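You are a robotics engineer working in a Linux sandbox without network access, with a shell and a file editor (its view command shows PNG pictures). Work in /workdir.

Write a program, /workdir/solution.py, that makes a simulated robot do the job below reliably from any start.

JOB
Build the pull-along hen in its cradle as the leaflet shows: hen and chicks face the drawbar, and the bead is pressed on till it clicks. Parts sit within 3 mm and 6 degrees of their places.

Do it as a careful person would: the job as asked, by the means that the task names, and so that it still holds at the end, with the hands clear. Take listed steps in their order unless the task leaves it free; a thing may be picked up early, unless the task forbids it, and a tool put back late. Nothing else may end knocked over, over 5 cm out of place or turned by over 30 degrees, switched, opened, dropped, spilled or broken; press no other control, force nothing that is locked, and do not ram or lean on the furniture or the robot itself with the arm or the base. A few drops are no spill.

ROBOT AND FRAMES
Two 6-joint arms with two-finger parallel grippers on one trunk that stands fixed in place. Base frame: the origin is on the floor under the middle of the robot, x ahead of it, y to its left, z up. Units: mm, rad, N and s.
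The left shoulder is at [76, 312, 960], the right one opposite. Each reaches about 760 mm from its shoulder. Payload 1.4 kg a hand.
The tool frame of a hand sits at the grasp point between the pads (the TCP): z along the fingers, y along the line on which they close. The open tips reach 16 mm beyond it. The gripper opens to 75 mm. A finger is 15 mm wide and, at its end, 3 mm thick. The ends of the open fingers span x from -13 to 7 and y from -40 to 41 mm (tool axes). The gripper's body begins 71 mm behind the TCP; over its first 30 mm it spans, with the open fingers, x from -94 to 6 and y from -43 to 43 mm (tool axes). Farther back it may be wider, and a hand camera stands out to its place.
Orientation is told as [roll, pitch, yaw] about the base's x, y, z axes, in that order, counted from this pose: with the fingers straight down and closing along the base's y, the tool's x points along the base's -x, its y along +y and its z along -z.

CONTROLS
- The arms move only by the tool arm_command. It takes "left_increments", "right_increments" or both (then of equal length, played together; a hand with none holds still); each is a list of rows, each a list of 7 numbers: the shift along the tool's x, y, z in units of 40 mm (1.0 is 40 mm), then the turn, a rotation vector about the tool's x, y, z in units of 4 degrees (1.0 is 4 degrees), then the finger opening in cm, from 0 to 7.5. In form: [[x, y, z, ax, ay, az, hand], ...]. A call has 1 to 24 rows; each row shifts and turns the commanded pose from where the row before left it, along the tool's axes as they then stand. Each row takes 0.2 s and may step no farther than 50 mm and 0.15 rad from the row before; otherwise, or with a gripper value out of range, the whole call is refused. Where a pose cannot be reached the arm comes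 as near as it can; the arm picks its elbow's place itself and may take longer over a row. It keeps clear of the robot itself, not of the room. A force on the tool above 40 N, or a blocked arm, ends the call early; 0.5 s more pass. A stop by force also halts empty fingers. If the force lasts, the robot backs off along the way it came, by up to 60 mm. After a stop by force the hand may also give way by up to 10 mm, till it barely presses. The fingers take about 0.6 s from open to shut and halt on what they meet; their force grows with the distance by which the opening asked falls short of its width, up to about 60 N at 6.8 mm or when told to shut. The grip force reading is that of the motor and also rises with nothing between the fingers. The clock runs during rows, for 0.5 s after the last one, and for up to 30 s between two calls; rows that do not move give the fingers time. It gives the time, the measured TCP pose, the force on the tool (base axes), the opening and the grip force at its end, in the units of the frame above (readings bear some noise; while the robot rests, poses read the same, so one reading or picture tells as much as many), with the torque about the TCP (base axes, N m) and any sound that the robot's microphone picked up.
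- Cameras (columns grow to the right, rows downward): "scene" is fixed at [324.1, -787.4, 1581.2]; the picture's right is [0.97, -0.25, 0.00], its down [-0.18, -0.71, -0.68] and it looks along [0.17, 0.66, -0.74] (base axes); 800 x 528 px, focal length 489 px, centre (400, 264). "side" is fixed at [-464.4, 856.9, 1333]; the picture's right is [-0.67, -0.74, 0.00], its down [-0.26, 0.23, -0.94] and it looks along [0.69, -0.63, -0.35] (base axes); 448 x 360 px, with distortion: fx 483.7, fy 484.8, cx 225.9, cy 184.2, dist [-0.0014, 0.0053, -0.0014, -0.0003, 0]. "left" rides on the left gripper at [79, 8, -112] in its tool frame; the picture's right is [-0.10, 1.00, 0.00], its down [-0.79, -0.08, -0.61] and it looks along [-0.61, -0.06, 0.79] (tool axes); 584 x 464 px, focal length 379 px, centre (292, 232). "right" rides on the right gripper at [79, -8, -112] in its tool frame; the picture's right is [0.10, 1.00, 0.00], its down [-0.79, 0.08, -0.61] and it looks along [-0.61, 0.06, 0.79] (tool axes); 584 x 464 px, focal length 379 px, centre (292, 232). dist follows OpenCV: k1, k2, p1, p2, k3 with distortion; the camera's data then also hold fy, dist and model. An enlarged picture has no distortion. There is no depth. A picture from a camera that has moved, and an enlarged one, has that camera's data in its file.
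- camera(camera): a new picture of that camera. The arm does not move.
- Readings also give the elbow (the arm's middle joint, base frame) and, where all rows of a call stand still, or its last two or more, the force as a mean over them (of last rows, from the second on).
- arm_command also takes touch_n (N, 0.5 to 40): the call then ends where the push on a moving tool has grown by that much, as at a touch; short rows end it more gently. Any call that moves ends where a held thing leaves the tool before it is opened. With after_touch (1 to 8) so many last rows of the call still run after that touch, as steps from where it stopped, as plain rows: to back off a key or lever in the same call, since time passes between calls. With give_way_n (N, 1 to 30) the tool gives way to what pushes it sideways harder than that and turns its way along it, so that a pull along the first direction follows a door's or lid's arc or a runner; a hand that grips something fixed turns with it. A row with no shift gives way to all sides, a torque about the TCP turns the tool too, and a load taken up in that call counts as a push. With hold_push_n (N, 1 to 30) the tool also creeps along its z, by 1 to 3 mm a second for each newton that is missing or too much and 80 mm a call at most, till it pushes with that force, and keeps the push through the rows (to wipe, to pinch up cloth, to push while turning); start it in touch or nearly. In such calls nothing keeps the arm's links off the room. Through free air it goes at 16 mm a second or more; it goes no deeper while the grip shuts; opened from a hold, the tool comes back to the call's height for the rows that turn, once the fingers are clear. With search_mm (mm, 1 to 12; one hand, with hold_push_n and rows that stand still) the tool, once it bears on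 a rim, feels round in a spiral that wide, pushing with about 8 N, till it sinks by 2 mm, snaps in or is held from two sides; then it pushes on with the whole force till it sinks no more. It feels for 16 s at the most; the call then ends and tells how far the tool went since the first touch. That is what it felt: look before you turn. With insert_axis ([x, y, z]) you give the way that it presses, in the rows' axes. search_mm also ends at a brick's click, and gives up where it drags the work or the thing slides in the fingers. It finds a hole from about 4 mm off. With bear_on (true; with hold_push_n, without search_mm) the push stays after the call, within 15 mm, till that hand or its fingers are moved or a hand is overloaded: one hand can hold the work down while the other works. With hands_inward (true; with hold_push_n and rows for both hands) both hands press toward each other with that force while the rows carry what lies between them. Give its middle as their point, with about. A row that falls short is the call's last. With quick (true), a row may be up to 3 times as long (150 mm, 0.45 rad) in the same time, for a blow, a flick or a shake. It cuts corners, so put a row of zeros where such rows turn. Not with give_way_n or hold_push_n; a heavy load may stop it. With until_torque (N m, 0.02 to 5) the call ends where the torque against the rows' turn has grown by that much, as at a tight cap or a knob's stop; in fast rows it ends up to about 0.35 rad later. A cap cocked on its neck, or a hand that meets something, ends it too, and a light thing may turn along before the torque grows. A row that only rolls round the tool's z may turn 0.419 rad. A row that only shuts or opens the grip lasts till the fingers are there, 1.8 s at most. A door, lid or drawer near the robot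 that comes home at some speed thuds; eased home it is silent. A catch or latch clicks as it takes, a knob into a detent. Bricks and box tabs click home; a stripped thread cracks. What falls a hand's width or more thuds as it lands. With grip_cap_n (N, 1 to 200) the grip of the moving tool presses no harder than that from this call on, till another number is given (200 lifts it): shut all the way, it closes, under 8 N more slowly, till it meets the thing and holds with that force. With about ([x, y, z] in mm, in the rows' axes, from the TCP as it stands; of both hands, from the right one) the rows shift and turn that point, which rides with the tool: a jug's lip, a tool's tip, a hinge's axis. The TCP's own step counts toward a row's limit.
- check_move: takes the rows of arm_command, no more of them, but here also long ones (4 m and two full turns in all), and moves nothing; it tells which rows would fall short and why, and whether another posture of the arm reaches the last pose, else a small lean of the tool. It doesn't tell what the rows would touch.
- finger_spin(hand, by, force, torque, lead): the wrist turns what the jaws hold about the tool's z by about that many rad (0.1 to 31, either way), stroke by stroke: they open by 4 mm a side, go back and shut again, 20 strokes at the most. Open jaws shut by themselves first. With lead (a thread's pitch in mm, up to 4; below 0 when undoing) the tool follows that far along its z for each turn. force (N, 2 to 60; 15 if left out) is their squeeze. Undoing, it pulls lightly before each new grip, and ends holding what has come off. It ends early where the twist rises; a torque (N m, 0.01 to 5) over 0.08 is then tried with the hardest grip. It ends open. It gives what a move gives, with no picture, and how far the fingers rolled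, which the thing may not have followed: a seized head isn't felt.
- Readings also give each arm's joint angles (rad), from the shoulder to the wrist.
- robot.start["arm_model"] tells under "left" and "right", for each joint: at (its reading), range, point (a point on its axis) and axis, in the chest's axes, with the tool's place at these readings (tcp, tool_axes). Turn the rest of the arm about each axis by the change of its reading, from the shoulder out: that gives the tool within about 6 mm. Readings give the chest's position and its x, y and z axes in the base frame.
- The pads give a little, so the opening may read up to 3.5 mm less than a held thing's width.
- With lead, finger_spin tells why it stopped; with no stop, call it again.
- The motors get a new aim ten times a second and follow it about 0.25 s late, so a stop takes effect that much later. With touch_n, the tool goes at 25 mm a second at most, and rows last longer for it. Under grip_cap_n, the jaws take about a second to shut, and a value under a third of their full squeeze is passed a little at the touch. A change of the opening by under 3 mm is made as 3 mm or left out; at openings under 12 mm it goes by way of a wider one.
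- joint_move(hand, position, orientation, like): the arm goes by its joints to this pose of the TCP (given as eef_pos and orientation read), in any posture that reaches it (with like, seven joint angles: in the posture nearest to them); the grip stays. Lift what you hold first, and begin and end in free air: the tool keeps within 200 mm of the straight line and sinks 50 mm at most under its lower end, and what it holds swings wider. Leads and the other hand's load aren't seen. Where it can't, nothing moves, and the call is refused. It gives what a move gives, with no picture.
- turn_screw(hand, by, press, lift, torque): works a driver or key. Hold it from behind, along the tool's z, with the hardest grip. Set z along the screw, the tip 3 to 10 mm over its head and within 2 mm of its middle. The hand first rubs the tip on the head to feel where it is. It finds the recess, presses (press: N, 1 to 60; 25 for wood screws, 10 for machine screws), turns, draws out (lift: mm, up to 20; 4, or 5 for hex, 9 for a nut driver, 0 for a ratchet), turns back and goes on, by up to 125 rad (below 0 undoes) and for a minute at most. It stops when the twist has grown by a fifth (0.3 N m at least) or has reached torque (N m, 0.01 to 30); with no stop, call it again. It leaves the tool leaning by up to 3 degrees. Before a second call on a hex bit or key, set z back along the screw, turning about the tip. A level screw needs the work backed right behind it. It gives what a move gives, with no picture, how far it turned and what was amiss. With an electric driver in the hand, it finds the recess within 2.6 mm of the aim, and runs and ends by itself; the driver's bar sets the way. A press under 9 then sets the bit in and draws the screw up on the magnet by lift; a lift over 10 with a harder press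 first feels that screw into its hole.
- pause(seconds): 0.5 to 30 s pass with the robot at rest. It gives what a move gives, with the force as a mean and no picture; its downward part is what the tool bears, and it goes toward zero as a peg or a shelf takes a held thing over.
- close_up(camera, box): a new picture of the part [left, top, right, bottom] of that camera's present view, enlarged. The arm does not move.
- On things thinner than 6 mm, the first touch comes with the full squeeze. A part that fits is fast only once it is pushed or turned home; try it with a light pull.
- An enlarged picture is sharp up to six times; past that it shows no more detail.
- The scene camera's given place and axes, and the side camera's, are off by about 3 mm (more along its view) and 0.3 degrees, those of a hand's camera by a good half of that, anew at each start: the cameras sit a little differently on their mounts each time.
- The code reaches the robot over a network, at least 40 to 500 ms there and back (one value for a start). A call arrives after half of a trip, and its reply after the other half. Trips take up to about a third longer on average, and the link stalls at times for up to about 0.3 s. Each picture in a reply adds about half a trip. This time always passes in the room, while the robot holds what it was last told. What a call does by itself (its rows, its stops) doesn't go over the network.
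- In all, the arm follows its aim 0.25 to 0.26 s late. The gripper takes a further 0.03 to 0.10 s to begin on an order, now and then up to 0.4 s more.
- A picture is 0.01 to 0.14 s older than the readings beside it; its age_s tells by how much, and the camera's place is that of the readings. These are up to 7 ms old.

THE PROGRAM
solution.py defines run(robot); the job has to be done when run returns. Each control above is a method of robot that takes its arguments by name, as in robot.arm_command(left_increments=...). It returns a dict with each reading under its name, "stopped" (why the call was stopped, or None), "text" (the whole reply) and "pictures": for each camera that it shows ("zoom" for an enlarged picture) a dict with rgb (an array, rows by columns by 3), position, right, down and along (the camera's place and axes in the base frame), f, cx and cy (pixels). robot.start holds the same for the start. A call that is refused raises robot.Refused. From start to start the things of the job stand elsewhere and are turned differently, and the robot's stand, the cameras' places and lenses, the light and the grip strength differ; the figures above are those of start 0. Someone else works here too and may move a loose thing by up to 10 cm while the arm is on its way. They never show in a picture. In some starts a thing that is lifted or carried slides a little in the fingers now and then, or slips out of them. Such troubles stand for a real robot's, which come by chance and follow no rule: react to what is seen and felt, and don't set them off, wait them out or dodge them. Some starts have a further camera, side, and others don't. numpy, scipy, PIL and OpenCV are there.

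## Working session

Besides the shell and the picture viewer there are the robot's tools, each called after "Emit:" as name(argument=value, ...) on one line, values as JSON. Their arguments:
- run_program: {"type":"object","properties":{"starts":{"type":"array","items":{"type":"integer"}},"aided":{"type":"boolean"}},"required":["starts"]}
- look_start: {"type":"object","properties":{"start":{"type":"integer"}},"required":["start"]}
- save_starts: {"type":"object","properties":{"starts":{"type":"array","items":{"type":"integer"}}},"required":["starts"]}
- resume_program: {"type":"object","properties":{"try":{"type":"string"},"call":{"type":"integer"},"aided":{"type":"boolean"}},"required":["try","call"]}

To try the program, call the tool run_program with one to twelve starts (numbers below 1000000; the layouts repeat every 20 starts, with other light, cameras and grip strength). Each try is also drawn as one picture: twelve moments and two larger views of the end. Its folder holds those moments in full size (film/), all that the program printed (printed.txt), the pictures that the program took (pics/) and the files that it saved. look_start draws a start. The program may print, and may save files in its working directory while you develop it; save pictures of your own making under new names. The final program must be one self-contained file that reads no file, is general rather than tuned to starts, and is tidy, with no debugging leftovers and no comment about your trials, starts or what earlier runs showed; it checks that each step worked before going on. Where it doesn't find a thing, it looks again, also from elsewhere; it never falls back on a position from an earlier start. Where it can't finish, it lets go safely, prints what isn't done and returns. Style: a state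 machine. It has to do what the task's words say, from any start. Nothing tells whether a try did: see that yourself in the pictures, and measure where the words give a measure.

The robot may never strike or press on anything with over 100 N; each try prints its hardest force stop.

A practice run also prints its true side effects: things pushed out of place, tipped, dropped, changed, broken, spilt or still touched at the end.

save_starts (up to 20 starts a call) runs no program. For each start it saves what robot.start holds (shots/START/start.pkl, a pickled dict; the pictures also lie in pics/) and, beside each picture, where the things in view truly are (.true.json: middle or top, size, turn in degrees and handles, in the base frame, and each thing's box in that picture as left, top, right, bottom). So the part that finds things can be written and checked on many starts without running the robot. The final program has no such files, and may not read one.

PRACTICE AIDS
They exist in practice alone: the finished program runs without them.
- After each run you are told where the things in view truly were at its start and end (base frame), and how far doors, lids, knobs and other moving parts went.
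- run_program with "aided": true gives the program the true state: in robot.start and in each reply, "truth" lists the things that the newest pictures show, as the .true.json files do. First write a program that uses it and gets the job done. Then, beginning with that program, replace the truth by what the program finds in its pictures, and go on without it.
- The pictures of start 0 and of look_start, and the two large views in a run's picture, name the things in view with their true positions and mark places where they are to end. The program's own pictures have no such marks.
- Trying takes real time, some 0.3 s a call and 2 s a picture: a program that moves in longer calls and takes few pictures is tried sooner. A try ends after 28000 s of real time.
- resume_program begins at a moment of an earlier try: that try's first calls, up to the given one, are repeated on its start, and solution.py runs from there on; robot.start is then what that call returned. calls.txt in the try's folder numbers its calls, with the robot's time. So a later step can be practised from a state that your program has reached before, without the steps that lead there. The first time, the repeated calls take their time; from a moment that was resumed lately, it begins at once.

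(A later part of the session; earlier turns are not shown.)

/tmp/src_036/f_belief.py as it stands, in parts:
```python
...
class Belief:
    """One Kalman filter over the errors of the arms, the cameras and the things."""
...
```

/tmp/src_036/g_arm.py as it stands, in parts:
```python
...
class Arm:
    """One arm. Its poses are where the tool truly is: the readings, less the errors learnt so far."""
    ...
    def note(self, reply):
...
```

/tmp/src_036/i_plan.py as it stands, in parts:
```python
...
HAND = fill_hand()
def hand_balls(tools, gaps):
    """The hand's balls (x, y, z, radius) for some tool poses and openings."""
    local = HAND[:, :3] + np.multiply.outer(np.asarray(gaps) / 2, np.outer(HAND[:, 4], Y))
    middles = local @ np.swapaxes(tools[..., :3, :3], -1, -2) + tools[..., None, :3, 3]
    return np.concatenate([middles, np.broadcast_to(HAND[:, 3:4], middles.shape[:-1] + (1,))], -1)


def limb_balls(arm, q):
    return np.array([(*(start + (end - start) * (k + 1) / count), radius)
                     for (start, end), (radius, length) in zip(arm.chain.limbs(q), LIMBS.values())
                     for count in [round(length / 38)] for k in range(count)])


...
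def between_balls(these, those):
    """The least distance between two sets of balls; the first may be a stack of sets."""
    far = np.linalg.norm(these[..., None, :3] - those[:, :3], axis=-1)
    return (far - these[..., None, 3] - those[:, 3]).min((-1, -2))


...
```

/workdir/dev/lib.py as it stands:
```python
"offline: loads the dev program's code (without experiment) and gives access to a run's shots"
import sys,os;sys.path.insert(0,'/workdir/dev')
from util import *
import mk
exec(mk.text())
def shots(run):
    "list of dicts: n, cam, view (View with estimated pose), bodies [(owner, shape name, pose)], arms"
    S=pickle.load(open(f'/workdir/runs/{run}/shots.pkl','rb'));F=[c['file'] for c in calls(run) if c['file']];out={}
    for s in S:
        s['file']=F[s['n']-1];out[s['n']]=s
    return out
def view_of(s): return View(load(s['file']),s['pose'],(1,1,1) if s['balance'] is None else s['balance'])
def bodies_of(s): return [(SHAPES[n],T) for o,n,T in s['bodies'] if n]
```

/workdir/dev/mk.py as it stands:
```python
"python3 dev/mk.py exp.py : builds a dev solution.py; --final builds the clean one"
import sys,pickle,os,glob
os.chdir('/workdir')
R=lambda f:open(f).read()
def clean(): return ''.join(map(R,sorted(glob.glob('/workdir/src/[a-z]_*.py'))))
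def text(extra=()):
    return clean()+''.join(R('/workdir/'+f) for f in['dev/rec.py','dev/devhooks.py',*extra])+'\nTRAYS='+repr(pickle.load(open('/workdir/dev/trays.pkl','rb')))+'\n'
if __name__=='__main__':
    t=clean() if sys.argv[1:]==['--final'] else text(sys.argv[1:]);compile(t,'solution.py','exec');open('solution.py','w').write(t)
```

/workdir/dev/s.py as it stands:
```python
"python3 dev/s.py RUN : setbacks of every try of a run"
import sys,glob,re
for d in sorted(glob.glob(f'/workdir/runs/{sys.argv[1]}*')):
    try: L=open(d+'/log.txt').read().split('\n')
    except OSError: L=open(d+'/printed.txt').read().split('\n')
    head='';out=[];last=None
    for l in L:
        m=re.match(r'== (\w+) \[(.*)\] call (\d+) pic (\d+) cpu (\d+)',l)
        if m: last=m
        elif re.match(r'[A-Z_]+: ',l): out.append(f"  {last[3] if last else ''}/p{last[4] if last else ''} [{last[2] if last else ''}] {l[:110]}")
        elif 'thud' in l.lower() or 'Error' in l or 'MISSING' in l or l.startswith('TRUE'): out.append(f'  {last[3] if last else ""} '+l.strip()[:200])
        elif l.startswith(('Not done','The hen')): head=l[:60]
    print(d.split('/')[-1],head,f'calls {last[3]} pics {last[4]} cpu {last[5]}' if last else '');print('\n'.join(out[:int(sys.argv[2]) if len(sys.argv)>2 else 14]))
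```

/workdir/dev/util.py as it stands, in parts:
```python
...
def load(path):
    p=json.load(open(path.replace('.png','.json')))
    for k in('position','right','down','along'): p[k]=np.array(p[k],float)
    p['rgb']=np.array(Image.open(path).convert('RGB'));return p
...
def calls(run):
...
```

View /workdir/runs/036_start10/film.png

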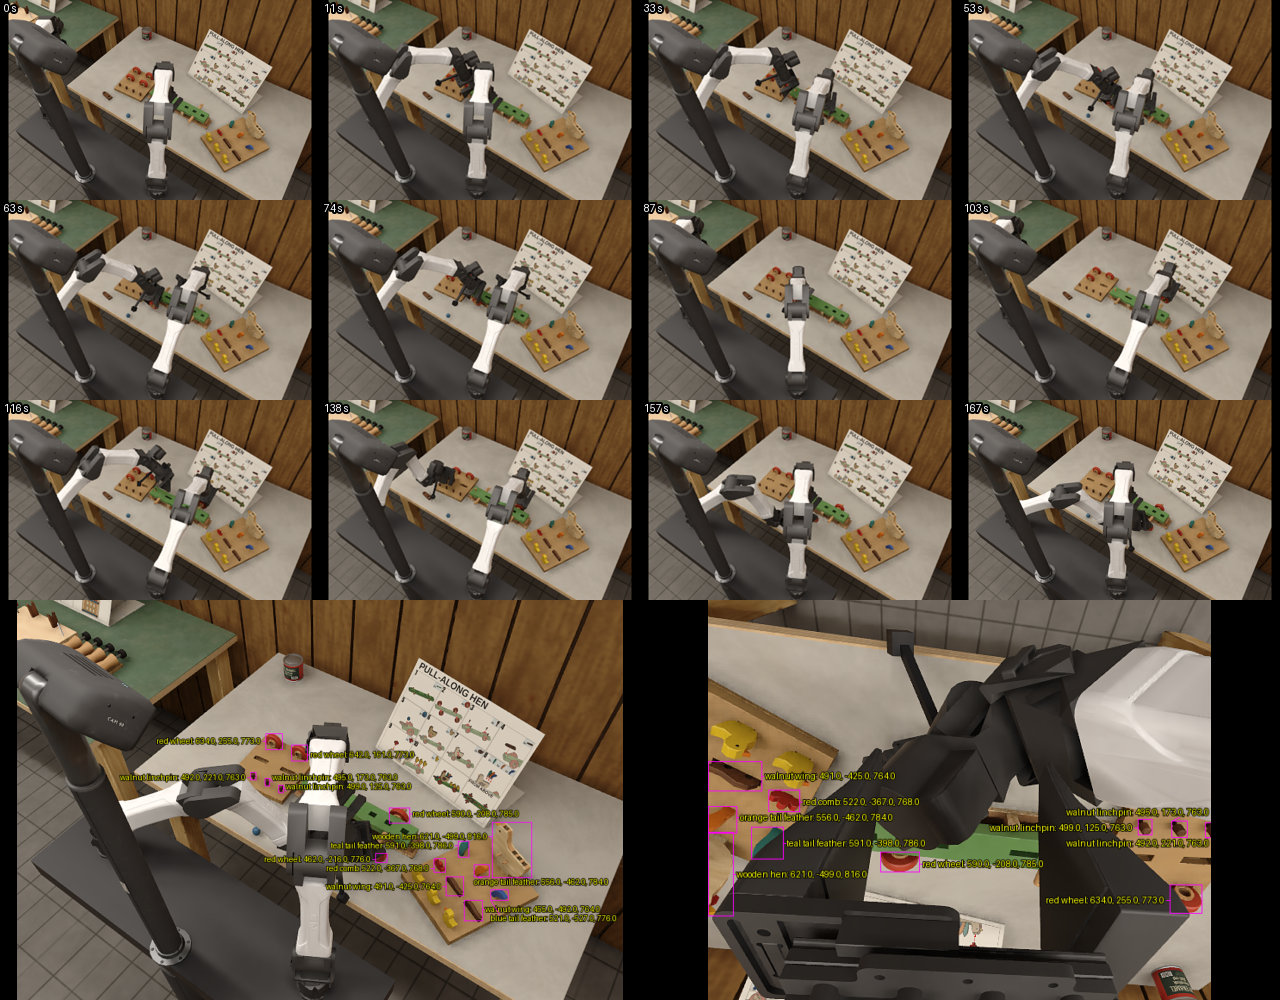

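```bash
cd /workdir/dev && cat > t9.py <<'E'
from lib import *
import glob
class R: pass
for f in sorted(glob.glob('/workdir/runs/03[4-9]*/calls.pkl')):
  L=pickle.load(open(f,'rb'))
  r=R();r.start=L[0][2];b=Belief();A={s:Arm(r,b,s) for s in('left','right')}
  if 'start10' in f or 'start0' in f: print('home',A['left'].q,A['right'].q)
  for i,(n,kw,rep,tag,_) in enumerate(L):
    if 'would meet' in rep.get('text',''):
        for a in A.values(): a.note(rep)
        G={}
        for s,a in A.items():
            h=hand_balls(a.read,a.gap);G[s]=dict(fing=h[HAND[:,4]!=0],palm=h[HAND[:,4]==0],limb=limb_balls(a,a.q))
        print(f.split('/')[3],i,{k+'-'+m:round(float(between_balls(G['left'][k],G['right'][m]))) for k in G['left'] for m in G['right']})
        print('    ',[l for l in rep['text'].split('\n') if 'would meet' in l][0][:300])
E
python3 t9.py
```

```text
home [-0.62  0.08  1.68  1.37  1.58 -0.61] [-0.55  0.09  1.67  1.38  1.58 -0.54]
home [-0.58  0.08  1.68  1.38  1.58 -0.58] [0.5  0.2  1.54 1.4  1.57 0.49]
036_start10 105 {'fing-fing': 100, 'fing-palm': 125, 'fing-limb': 185, 'palm-fing': 48, 'palm-palm': 121, 'palm-limb': 184, 'limb-fing': 16, 'limb-palm': 82, 'limb-limb': 143}
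     left hand out of reach, approached as far as the arm can: row 16 (row 16: the arm would meet the other arm; short by 14.0 mm and 0.035 rad)
036_start10 106 {'fing-fing': 122, 'fing-palm': 150, 'fing-limb': 210, 'palm-fing': 54, 'palm-palm': 131, 'palm-limb': 196, 'limb-fing': 20, 'limb-palm': 98, 'limb-limb': 149}
     left hand out of reach, approached as far as the arm can: row 6 (row 6: the arm would meet the other arm; short by 26.0 mm and 0.035 rad)
036_start10 109 {'fing-fing': 105, 'fing-palm': 148, 'fing-limb': 208, 'palm-fing': 56, 'palm-palm': 138, 'palm-limb': 201, 'limb-fing': 18, 'limb-palm': 100, 'limb-limb': 152}
     right hand out of reach, approached as far as the arm can: row 4 (row 4: the arm would meet the other arm; short by 7.0 mm and 0.052 rad)
036_start10 111 {'fing-fing': 146, 'fing-palm': 169, 'fing-limb': 234, 'palm-fing': 43, 'palm-palm': 124, 'palm-limb': 180, 'limb-fing': 6, 'limb-palm': 63, 'limb-limb': 122}
     left hand out of reach, approached as far as the arm can: row 7 (row 7: the arm would meet the other arm; short by 1.0 mm and 0.105 rad)
036_start10 112 {'fing-fing': 146, 'fing-palm': 169, 'fing-limb': 234, 'palm-fing': 43, 'palm-palm': 124, 'palm-limb': 179, 'limb-fing': 6, 'limb-palm': 63, 'limb-limb': 122}
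     left hand out of reach, approached as far as the arm can: row 1 (row 1: the arm would meet the other arm; short by 3.0 mm and 0.105 rad)
```

```bash
cd /workdir; ls; wc -l src/*.py; ps aux | grep fake | head -5; ls runs 2>/dev/null | tail -8; cat dev/b dev/v dev/res
```

```text
build.sh
dev
mont.py
params.pkl
pics
runs
shots
solution.py
src
start0
   105 src/a_math.py
    76 src/b_kin.py
   135 src/c_shape.py
   151 src/d_parts.py
   350 src/e_vision.py
    64 src/f_belief.py
   189 src/g_arm.py
   201 src/h_cell.py
   134 src/i_find.py
   274 src/i_plan.py
   343 src/j_route.py
   242 src/k_travel.py
    72 src/l_search.py
   554 src/m_job.py
  2890 total
agent    10991  0.0  0.1   5260  4212 ?        SN   13:19   0:00 sh -c for s in 26 35 39 32 28 22 31 20 36 37 24 25 27 29 30 33 34 38 21 23; do STOP=14 python3 fake.py $s > fk/$s.txt 2>&1; done
agent    12227  0.0  0.0   4320  2676 ?        S    14:21   0:00 grep fake
035_start6
035_start7
036_start10
036_start11
036_start24
036_start25
036_start26
036_start9
#!/bin/sh
cd /workdir && python3 dev/mk.py dev/base.py dev/$1.py
#!/usr/bin/env python3
"dev/v RUN a b [f] : log between calls a and b; f = with fits"
import sys,re,glob
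L=open(glob.glob(f'/workdir/runs/{sys.argv[1]}*')[0]+'/log.txt').read().split('\n');a,b=int(sys.argv[2]),int(sys.argv[3]);n=0
for l in L:
    m=re.match(r'== (\w+) \[(.*)\] call (\d+) pic (\d+)',l)
    if m: n=int(m[3]);l=f'= {m[1]} {n} p{m[4]}'
    if a<=n<=b and not l.startswith('CHECKP') and (not l.startswith('    #') or sys.argv[4:] and re.search(sys.argv[4],l)):
        l=re.sub(r'(\d\.\d)\d+' if not l.startswith('    #') else r'(?<!sup )(?<!sure )(?<!det )(\d\.\d)\d+',r'\1',l);l=re.sub(r' +',' ',l).replace('[ ','[').replace(' ]',']');l=re.sub(r'-?0\.0?(?=[] ])(?<![1-9]0\.)(?<![1-9]0\.0)','0',l);print(l[:170])
#!/bin/sh
# dev/res RUN CALL [extra python] : builds a solution.py that resumes from a checkpoint
cd /workdir; cat > dev/_res.py <<EOF
DEV['stop']=1
def body(robot):
    job=restore(robot,'$1',$2);job.setbacks.clear()
    $3
    job.run(State.CHOOSE)
run=devrun(body)
EOF
dev/b _res
```

```bash
cd /workdir; cat src/m_job.py
```

```text
# ---------------------------------------------------------------- fitting a part

GRIP_FORCE, PAD_GIVE = 45.0, 1.7
ENTRY, HOME, GENTLE = 4.6, 1.6, 3.0
ON_GRIP = np.array([1.3, 0.7, 1.3])
IN_HAND, SEATED = spread([0.6, 0.3, 0.6], [0.6, 1.5, 0.6]), spread(0.4, 1.0)
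ASIDES = 0.9 * np.array([(0, 0), (0, 0), (1, 0), (-1, 0), (0, 1), (0, -1)])
FORCES = (1.5, 3, 5, 8, 12, 17, 22, 27, 32)
SIDEWAYS_FORCE = 12.0


class Fitting:
    """The part in a hand on its way into a seat. Its progress is told in mm short of home."""

    def __init__(self, cell, part, move):
        self.cell, self.part, self.arm, self.seat = cell, part, move.arm, move.seat
        likeness = nearest_likeness(part.kind, move.pose)
        part.put(self.arm, part.local @ inv(likeness), IN_HAND)
        final, out = move.pose @ inv(likeness), self.seat.local_out
        self.stop, self.lean = final[:3, 3] @ out, final[:3, :3]
        self.hover = self.seat.depth + HOVER
        self.front = out * (part.shape.points @ out).min()
        self.planned_hold, self.tries, self.force = part.local, 0, 0.0
        self.observed, self.backed = False, not self.seat.hold
        self.arm.heard = ""

    def aim(self, short):
        """The tool's pose with the part so far short of home."""
        aside = ASIDES[self.tries] @ np.eye(3)[self.seat.local_out == 0]
        return self.seat.pose @ frame(short * self.seat.local_out + aside, self.lean) @ inv(self.part.local)

    @property
    def tip(self):
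        """The end of the part that goes in first, in the tool's frame."""
        return place(self.part.local, self.front)

    @property
    def mouth(self):
        return place(self.seat.pose, self.front + self.seat.depth * self.seat.local_out)

    @property
    def short(self):
        return self.seat.misfit(self.part.pose)[0]

    @property
    def slid(self):
        mm, degrees = apart(self.planned_hold, self.part.local)
        return mm > 3 or degrees > 7

    @property
    def arrived(self):
        if self.part.kind == "bead":
            return "snap" in self.arm.heard or "click" in self.arm.heard
        return self.short < self.stop + (1.5 if self.stop or self.seat is not self.seat.whole else 0.7)

    def watch(self):
        """Looks at the part and its seat; also with the fixed cameras after a miss, or while the other hand cannot."""
        names = [self.arm.side, self.arm.other.side]
        if self.tries or not self.observed or self.arm.other.pressing:
            names += onlookers(self.cell, self.mouth, [self.part])
        self.part.loosen(IN_HAND / 2)
        if self.cell.look(names, [*stack(self.seat.host), self.part], self.mouth)[-1] is False:
            raise Missing(self.part)

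    def settle(self, short, within):
        """Brings the part so far short of home, and within so many mm of its line."""
        self.arm.settle(self.aim(short), within + 2 * np.abs(self.seat.local_out), self.tip, self.seat.pose[:3, :3])

    def advance(self, step, force):
        """Pushes the part on, and tells how far it went."""
        before, self.force = self.short, force
        self.arm.press(self.aim(max(before - step, self.stop - 0.8)), -force * self.seat.out, self.tip, pace=2.5)
        self.seat.host.jostle()
        return before - self.short


# ---------------------------------------------------------------- the job

MOST_SETBACKS, MOST_GRASPS = 8, 9


class State(Enum):
    SURVEY = auto()
    CHOOSE = auto()
    REACH = auto()
    GRASP = auto()
    ROUTE = auto()
    APPROACH = auto()
    LINE_UP = auto()
    ENTER = auto()
    PUSH = auto()
    RELEASE = auto()
    CHECK = auto()
    TAMP = auto()
    SQUEEZE = auto()
    INSPECT = auto()
    RECOVER = auto()
    SEARCH = auto()
    PUT_DOWN = auto()
    FINISH = auto()
    DONE = auto()


class Verdict(Enum):
    GOOD = auto()
    AMISS = auto()
    GONE = auto()


PRESSED_BY = {"pin": State.TAMP, "wing": State.SQUEEZE}
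LOCKED_BY = {"wheel": "pin", "bar": "bead"}


class Job:
    """The state machine: each state is a method of the same name, which gives the next state."""

    def __init__(self, robot):
        self.cell = Cell(robot)
        self.seats = unpack(self.cell)
        self.setbacks, self.grasps, self.inspections = Counter(), Counter(), 0
        self.doubted = set()
        self.seat = self.part = self.move = self.fitting = self.suspect = self.attempt = None

    def run(self, state=State.SURVEY):
        while state is not State.DONE:
            try:
                state = getattr(self, state.name.lower())()
            except (Setback, self.cell.robot.Refused) as trouble:
                print(f"{state.name}: {trouble}")
                self.setbacks[self.seat] += 1
                self.suspect = getattr(trouble, "thing", self.suspect)
                if self.attempt:
                    self.attempt[0].mishaps += [self.attempt[1]] * (4 if isinstance(trouble, Impasse) else 1)
                state = State.RECOVER if self.setbacks[self.seat] < MOST_SETBACKS + 4 else State.DONE
        left = [seat.name for seat in self.seats if not seat.done]
        print("Not done: " + ", ".join(left) if left else "The hen is built.")

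    @property
    def held(self):
        return next((thing for thing in self.cell.things if thing.holder), None)

    def survey(self):
        """Finds the things, and learns the errors of both arms from them."""
        cell, scene = self.cell, self.cell.cameras["scene"]
        roots = [thing for thing in cell.things if thing.parent is None]
        for shot in itertools.chain([(scene, scene.view(cell.robot.start["pictures"]["scene"]))], overviews(cell)):
            if shot[0].parent:
                for node in [shot[0].parent] + [thing for thing in (*roots, cell.chassis) if thing.known]:
                    cell.measure([shot], node)
            for thing in roots:
                if not thing.found and (thing.kind in FIXTURES or shot[0].parent):
                    find(cell, shot, thing, *next(grounds(cell, thing)))
        return State.CHOOSE

    def best_move(self, parts):
        """The part that is easiest to bring to the seat, and what to do with it first."""
        relays = [seat.perch for seat in self.seats
                  if seat.kind == self.seat.kind and seat.kind in PERCHES and not (seat.part or seat.perch.part)]
        for least in (0.4, -1.0, -2.5):
            best, chosen = Move(), None
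            for part in parts:
                move = Routes(self.cell, part, least).first_move(self.seat, relays, best.cost)
                if move.cost < best.cost:
                    best, chosen = move, part
            if chosen:
                return chosen, best
        return None, None

    def choose(self):
        """Takes up the leaflet's next seat."""
        seat = next((seat for seat in self.seats if not seat.done), None)
        if seat is not self.seat:
            for arm in self.cell.arms.values():
                arm.mishaps.clear()
        self.seat, self.fitting, self.attempt = seat, None, None
        if self.setbacks[seat] >= MOST_SETBACKS:
            return State.FINISH
        if seat is None:
            return State.INSPECT
        if seat in self.doubted:
            self.doubted.remove(seat)
            self.part = seat.part
            return State.CHECK
        if seat.part and seat.kind in PRESSED_BY and self.setbacks[seat] % 4 < 3:
            self.part = seat.part
            return PRESSED_BY[seat.kind]
        spare = [thing for thing in self.cell.things
                 if thing.kind == seat.kind and not (thing.seat and thing.seat in self.seats)]
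        begun = [thing for thing in spare if not thing.seat or thing.seat.whole in self.seats]
        parts = [seat.part] if seat.part else begun or spare
        lost = [thing for thing in lineage(seat.host) + lineage(parts[0]) if not thing.found]
        if lost:
            self.suspect = lost[0]
            return State.SEARCH
        self.part, self.move = self.best_move([part for part in parts if part.known])
        if self.part is None:
            raise Setback(f"there is no way to bring the {seat.name}")
        return State.REACH

    def grasp_pose(self, back=0.0):
        return self.part.pose @ self.move.grip @ frame(-back * Z)

    def sight(self):
        """Looks at the part that is about to be taken."""
        arm, nodes = self.move.arm, stack(self.part)
        seen = self.cell.look([arm.side] + [arm.other.side] * bool(self.part.holder), nodes)
        if seen[-1] is False:
            raise Missing(nodes[seen.index(False)])

    def reach(self):
        """Brings the open hand before the part, wherever that is."""
        cell, part, arm = self.cell, self.part, self.move.arm
        if part.holder:
            travel(cell, part.holder, self.move.meeting)
        self.attempt = arm, self.grasp_pose()
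        set_opening(cell, arm, self.move.width + TAKING_PLAY)
        travel(cell, arm, self.grasp_pose(BACK_OFF), short=45)
        expected = part.pose
        self.sight()
        if apart(expected, part.pose)[0] > 12 and not part.holder:
            return State.CHOOSE
        travel(cell, arm, self.grasp_pose(BACK_OFF))
        if part.seat and part.seat.hold and not hold_down(cell, arm.other, -part.seat.hold, [self.grasp_pose(), arm.pose]):
            raise Impasse("there is no room to hold the chassis down")
        return State.GRASP

    def grasp(self):
        """Closes on the part, frees it from its place or the other hand, and sees how it is held."""
        cell, part, arm = self.cell, self.part, self.move.arm
        giver, part.handled = part.holder, True
        self.grasps[self.seat] += 1
        self.setbacks[self.seat] += self.grasps[self.seat] > MOST_GRASPS
        arm.settle(self.grasp_pose(BACK_OFF - 8), (3, 2, 4))
        self.sight()
        arm.escape = -BACK_OFF * self.grasp_pose()[:3, 2]
        arm.go(self.grasp_pose(12), pace=6)
        arm.go(self.grasp_pose(3), pace=5)
        arm.settle(self.grasp_pose(), ON_GRIP)
        arm.shut(GRIP_FORCE)
        if abs(arm.gap + PAD_GIVE - self.move.width) > 4:
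            raise Setback(f"the {part.kind} is not held as planned")
        arm.escape = None if giver else way_out(part.seat, part.pose)
        seat, pose = part.seat, part.pose
        part.jostle()
        part.unseat()
        part.put(arm, inv(self.move.grip), spread(1, 3))
        if seat is self.seat and not seat.hold and seat.entered(pose) and self.setbacks[seat] % 3:
            likeness = nearest_likeness(part.kind, inv(seat.pose) @ pose)
            self.fitting = Fitting(cell, part, Move(arm=arm, seat=seat, pose=likeness))
            self.fitting.watch()
            return State.PUSH
        if giver:
            giver.escape = -BACK_OFF * giver.pose[:3, 2]
            giver.spread_to(giver.gap + PAD_GIVE + LEAVING_PLAY)
        arm.get_clear()
        arm.other.get_clear()
        if cell.look([arm.side] + [arm.other.side] * bool(giver), [part]) == [False]:
            raise Missing(part)
        return State.ROUTE

    def route(self):
        """Chooses the next move by how the part lies in the hand."""
        self.held.holder.other.get_clear()
        self.part, self.move = self.best_move([self.held])
        if self.part is None or self.setbacks[self.seat] >= MOST_SETBACKS:
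            self.setbacks[self.seat] += 1
            return State.PUT_DOWN
        return State.APPROACH if self.move.grip is None else State.REACH

    def approach(self):
        """Brings the part before its seat, with the other hand's camera watching."""
        cell, arm = self.cell, self.move.arm
        fitting = self.fitting = Fitting(cell, self.part, self.move)
        self.attempt = arm, fitting.aim(fitting.stop)
        travel(cell, arm, fitting.aim(fitting.hover), short=20)
        own = unit(cell.cameras[arm.side].pose[:3, 3] - fitting.mouth)
        fitting.observed = post_observer(cell, arm.other, fitting.mouth, [self.part, fitting.seat.host],
                                         [own, fitting.seat.out + 0.5 * own],
                                         work=[fitting.aim(fitting.hover), fitting.aim(fitting.stop)])
        fitting.watch()
        if fitting.slid:
            return State.ROUTE
        travel(cell, arm, fitting.aim(fitting.hover))
        return State.LINE_UP

    def line_up(self):
        """Corrects the hand until the pictures agree that the part is before the seat."""
        fitting = self.fitting
        arm, seat = fitting.arm, fitting.seat
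        for _ in range(3):
            aim = fitting.aim(fitting.hover)
            fitting.settle(fitting.hover, 1.5)
            fitting.watch()
            if fitting.slid:
                return State.ROUTE
            if strides(aim, fitting.aim(fitting.hover)) < 2.5:
                break
        if not fitting.backed and hold_down(self.cell, arm.other, seat.hold, [arm.pose, fitting.aim(fitting.stop)]):
            fitting.backed = True
            fitting.watch()
        return State.ENTER

    def enter(self):
        """Puts the part in by the first few mm, or draws it back to try a little to one side."""
        fitting = self.fitting
        arm, seat = fitting.arm, fitting.seat
        arm.escape = (ENTRY + HOVER) * seat.out
        arm.go(fitting.aim(seat.depth + 2.5), pace=4)
        fitting.settle(seat.depth + 2.5, 0.65)
        fitting.advance(fitting.short - seat.depth + ENTRY, 2.0 * abs(seat.hold))
        fitting.watch()
        if seat.entered(self.part.pose):
            return State.PUSH
        arm.get_clear()
        self.part.loosen(SLID / 4)
        fitting.tries += 1
        if fitting.tries == len(ASIDES):
            raise Setback(f"the {seat.kind} does not go in")
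        return State.LINE_UP

    def push(self):
        """Pushes no harder than it takes to bring the part home."""
        fitting = self.fitting
        most = GENTLE if not fitting.backed else FORCES[-1] if fitting.seat.local_out[2] else SIDEWAYS_FORCE
        for force in (force for force in FORCES if force <= most):
            while not fitting.arrived and fitting.advance(4.0, force) > 1.2:
                pass
            if fitting.arrived:
                fitting.watch()
                if fitting.arrived or fitting.slid:
                    break
        return State.RELEASE

    def release(self):
        fitting, part = self.fitting, self.part
        arm, seat, short = fitting.arm, fitting.seat, max(fitting.short, 0)
        if fitting.force > GENTLE:
            arm.press(arm.pose, -GENTLE / 2 * seat.out, fitting.tip)
        arm.spread_to(arm.gap + PAD_GIVE + LEAVING_PLAY)
        arm.escape, arm.pressing = -BACK_OFF * arm.pose[:3, 2], False
        seat.receive(part, SEATED, short)
        part.loosen(spread(0.5 + 0.5 * short * np.abs(seat.local_out), 1.5))
        arm.get_clear()
        seat.host.jostle()
        if part.kind == "bead" and not fitting.arrived:
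            raise Setback("the bead did not click")
        return State.CHECK

    def judge(self, seat, names):
        """Looks how the part in a seat sits; None if the pictures do not tell."""
        seen = self.cell.look(names, stack(seat.part), seat.middle, max(WINDOW, seat.part.shape.radius + 15))[-1]
        if not seen:
            return None if seen is None else Verdict.GONE
        short, aside, degrees = seat.misfit(seat.part.pose)
        loose = 1 if seat is seat.whole else 3
        excess = short - loose * HOME
        doubt = np.sqrt(seat.local_out @ doubt_between(seat.part, seat.host, seat.pose)[:3, :3] @ seat.local_out)
        if doubt > max(0.6, abs(excess) / 1.5):
            return None
        return Verdict.GOOD if excess < 0 and aside < 2.2 * loose and degrees < 4.5 * loose else Verdict.AMISS

    def views_of(self, seat):
        """Cameras that may show the part in a seat, the handiest first."""
        cell = self.cell
        yield [*cell.arms]
        yield onlookers(cell, seat.middle, [seat.part])
        for arm in cell.arms.values():
            arm.get_clear()
        for arm in sorted(cell.arms.values(), key=lambda arm: np.linalg.norm(arm.chain.foot - seat.middle)):
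            if post_observer(cell, arm, seat.middle, [seat.part], [seat.out]):
                yield [arm.side]

    def check(self):
        """Sees how the part sits now that it has been let go; a bad finding takes a second opinion."""
        seat, fitting, self.fitting = self.part.seat, self.fitting, None
        if fitting and seat is self.seat and seat.kind in PRESSED_BY and seat.misfit(self.part.pose)[0] > HOME:
            return PRESSED_BY[seat.kind]
        verdicts = []
        for names in self.views_of(seat):
            verdicts += filter(None, [self.judge(seat, names)])
            if Verdict.GOOD in verdicts or verdicts.count(Verdict.AMISS) > 1:
                break
        for arm in self.cell.arms.values():
            arm.get_clear()
        if Verdict.GOOD in verdicts or not verdicts:
            seat.done = seat is seat.whole
            return State.CHOOSE
        if self.locked(seat):
            self.setbacks[seat] = MOST_SETBACKS
        elif Verdict.AMISS not in verdicts:
            raise Missing(self.part)
        raise Setback(f"the {seat.name} does not sit well")

    def locked(self, seat):
        """Whether later parts keep this one from being taken up again."""
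        later = [other for other in self.seats[self.seats.index(seat.whole) + 1:] if other.part]
        return any(other.host is seat.part or LOCKED_BY.get(seat.kind) == other.kind
                   and np.linalg.norm(other.middle - seat.middle) < 40 for other in later)

    def tamp(self):
        """Presses a pin home with shut fingertips, harder if that has failed before."""
        cell, pin, seat = self.cell, self.part, self.seat

        def head():
            return place(pin.pose, PIN_LENGTH * Z)

        plans = []
        for arm in (arm for arm in cell.arms.values() if arm.escape is None):
            other = arm.other
            pose, cost = bearing_pose(cell, arm, [head()], [other.pose if other.pressing else other.pose_at(other.home)])
            if pose is not None and (other.pressing or holding_pose(cell, other, seat.hold, [pose]) is not None):
                plans.append((cost, arm, pose))
        if not plans:
            raise Setback("there is no room to press the pin home")
        _, arm, pose = min(plans, key=lambda plan: plan[0])
        self.attempt = arm, pose
        come_to_bear(cell, arm, pose)
        if not arm.other.pressing and not hold_down(cell, arm.other, seat.hold, [pose]):
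            raise Impasse("there is no room to hold the chassis down")
        cell.look([arm.side], stack(pin))
        tip = fingertip(pose)
        pose = frame(head() + 2 * pose[:3, 2] * [1, 1, 0] - pose[:3, :3] @ tip, pose[:3, :3])
        arm.settle(shifted(pose, 3 * Z), (0.8, 0.8, 2), tip, np.eye(3))
        arm.go(pose, pace=5, pressing=True)
        for force in FORCES[2:None if self.setbacks[seat] else -2]:
            miss = arm.miss(pose, tip)
            if np.linalg.norm(miss[:2]) > 6 or miss[2] < -seat.misfit(pin.pose)[0] - 4:
                break
            arm.press(shifted(pose, min(miss[2] - 1, 0) * Z), -force * Z, tip)
        seat.receive(pin, SEATED)
        pin.loosen(spread([0, 0, 3], 0))
        arm.get_clear()
        seat.host.jostle()
        return State.CHECK

    def squeeze(self):
        """Presses the wings home between the fingers, across the hen."""
        cell, seat = self.cell, self.seat
        hen = seat.host
        wings = [other for other in self.seats if other.kind == "wing" and other.part]
        flanks = np.array([flank(hen, wings, side) for side in (1, -1)])
        (high, low), now = flanks.T[0] * [1, -1], flanks.T[1] * [1, -1]
        middle = (high + low + now.sum()) / 4
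        grips = squeezing_grips(middle, high - low)
        obstacles = cell.obstacles([wing.part for wing in wings] + [hen])
        opening = 2 * np.abs(now - middle).max() + TAKING_PLAY
        plans = [(*best_grip(grips, [Stop(arm, grips, hen.pose[None], 0, 0 * Z, opening - high + low, obstacles, 0.4)])[:2], arm)
                 for arm in cell.arms.values()]
        cost, grip, arm = min(plans, key=lambda plan: plan[0])
        if np.isinf(cost):
            raise Setback("there is no way to press the wings on")
        for each in cell.arms.values():
            each.get_clear()
        self.part, self.move = hen, Move(cost, arm, grips.frames[grip])
        self.attempt = arm, self.grasp_pose()
        set_opening(cell, arm, opening)
        travel(cell, arm, self.grasp_pose(BACK_OFF + 10))
        self.sight()
        arm.escape = -(BACK_OFF + 10) * arm.pose[:3, 2]
        arm.go(self.grasp_pose(5), pace=6)
        arm.settle(self.grasp_pose(), ON_GRIP)
        arm.shut(GRIP_FORCE)
        arm.spread_to(arm.gap + PAD_GIVE + TAKING_PLAY)
        for wing in wings:
            wing.receive(wing.part, SEATED)
            wing.part.loosen(spread([2, 0, 0], 0))
        arm.get_clear()
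        hen.jostle()
        self.part = seat.part
        return State.CHECK

    def inspect(self):
        """Looks over the finished toy; whatever is amiss is taken up again."""
        self.inspections += 1
        if self.inspections > 2:
            return State.FINISH
        cell = self.cell
        for side, y in (("left", 90), ("right", -90)):
            post_observer(cell, cell.arms[side], place(cell.chassis.pose, (0, y, 40)), [cell.chassis], [Z], (280, 400))
        for seat in self.seats:
            seat.part.loosen(SEATED / 2)
            nearest = "left" if seat.middle[1] > cell.chassis.pose[1, 3] else "right"
            verdict = (self.judge(seat, [nearest]) or self.judge(seat, [cell.arms[nearest].other.side])
                       or self.judge(seat, onlookers(cell, seat.middle, [seat.part])))
            if verdict in (Verdict.AMISS, Verdict.GONE):
                seat.done = False
                self.doubted.add(seat)
        return State.CHOOSE if self.doubted else State.FINISH

    def recover(self):
        """Gets both hands clear after a setback, and finds out what they still hold."""
        cell, part, fitting = self.cell, self.held, self.fitting
        if part and part.holder.gap < 3:
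            self.suspect = part
            part.put(None, part.pose, STILL)
            part.found, part = False, None
        if part and fitting and fitting.arm.escape is not None and fitting.short < fitting.seat.depth - 3:
            self.suspect = None
            return State.RELEASE
        for arm in sorted(cell.arms.values(), key=lambda arm: arm.pressing):
            if arm.opening == 0 and arm.gap > 3 and not (part and part.holder is arm):
                arm.spread_to(arm.gap + PAD_GIVE + TAKING_PLAY)
            arm.get_clear()
        self.fitting = None
        if self.setbacks[self.seat] >= MOST_SETBACKS:
            return State.PUT_DOWN if part else State.FINISH
        if part and self.suspect is part and self.setbacks[self.seat] % 3 == 0:
            return State.PUT_DOWN
        if part:
            self.suspect = None
            return State.ROUTE
        return State.SEARCH if self.suspect else State.CHOOSE

    def search(self):
        cell, thing, self.suspect = self.cell, self.suspect, None
        near = thing.pose[:3, 3] if np.any(thing.base[:2, 3]) or thing.parent else None
        if near is not None:
            near[2] = min(near[2], CHASSIS_TOP)
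        if thing.seat:
            thing.seat.done = False
        thing.unseat()
        if thing is cell.chassis:
            thing = thing.parent
        seats = {thing.origin, self.seat, self.seat and self.seat.kind in PERCHES and self.seat.perch}
        seats = [seat for seat in seats if seat and seat.kind == thing.kind and not seat.part and seat.host.known]
        thing.found = False
        if not search_for(cell, thing, near, seats):
            self.setbacks[self.seat] += 3
            raise Setback(f"the {thing.kind} is nowhere to be seen")
        return State.CHOOSE

    def put_down(self):
        """Lays the held part on the table, to take it anew or to leave it there."""
        part = self.held
        arm = part.holder
        pose = laying_pose(self.cell, part)
        travel(self.cell, arm, shifted(pose, 25 * Z))
        arm.go(pose, pace=5)
        arm.spread_to(arm.gap + PAD_GIVE + TAKING_PLAY)
        part.put(None, part.pose, STILL)
        part.origin, self.suspect, arm.escape = None, part, 50 * Z
        arm.get_clear()
        return State.SEARCH if self.setbacks[self.seat] < MOST_SETBACKS else State.FINISH

    def finish(self):
        for arm in self.cell.arms.values():
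            park(self.cell, arm)
        return State.DONE


def run(robot):
    Job(robot).run()
```

```bash
cd /workdir; python3 dev/s.py 036_start24; python3 dev/s.py 036_start26
```

```text
036_start24 Not done: right wing, left wing, blue feather, orange feathe calls 1021 pics 346 cpu 263
  1014/p344 [right wing] ENTER: the wing does not go in
036_start26 Not done: right wing, left wing, blue feather, orange feathe calls 1270 pics 456 cpu 398
  972/p341 [right wing] ENTER: the wing does not go in
  1113/p402 [right wing] ENTER: the wing does not go in
```

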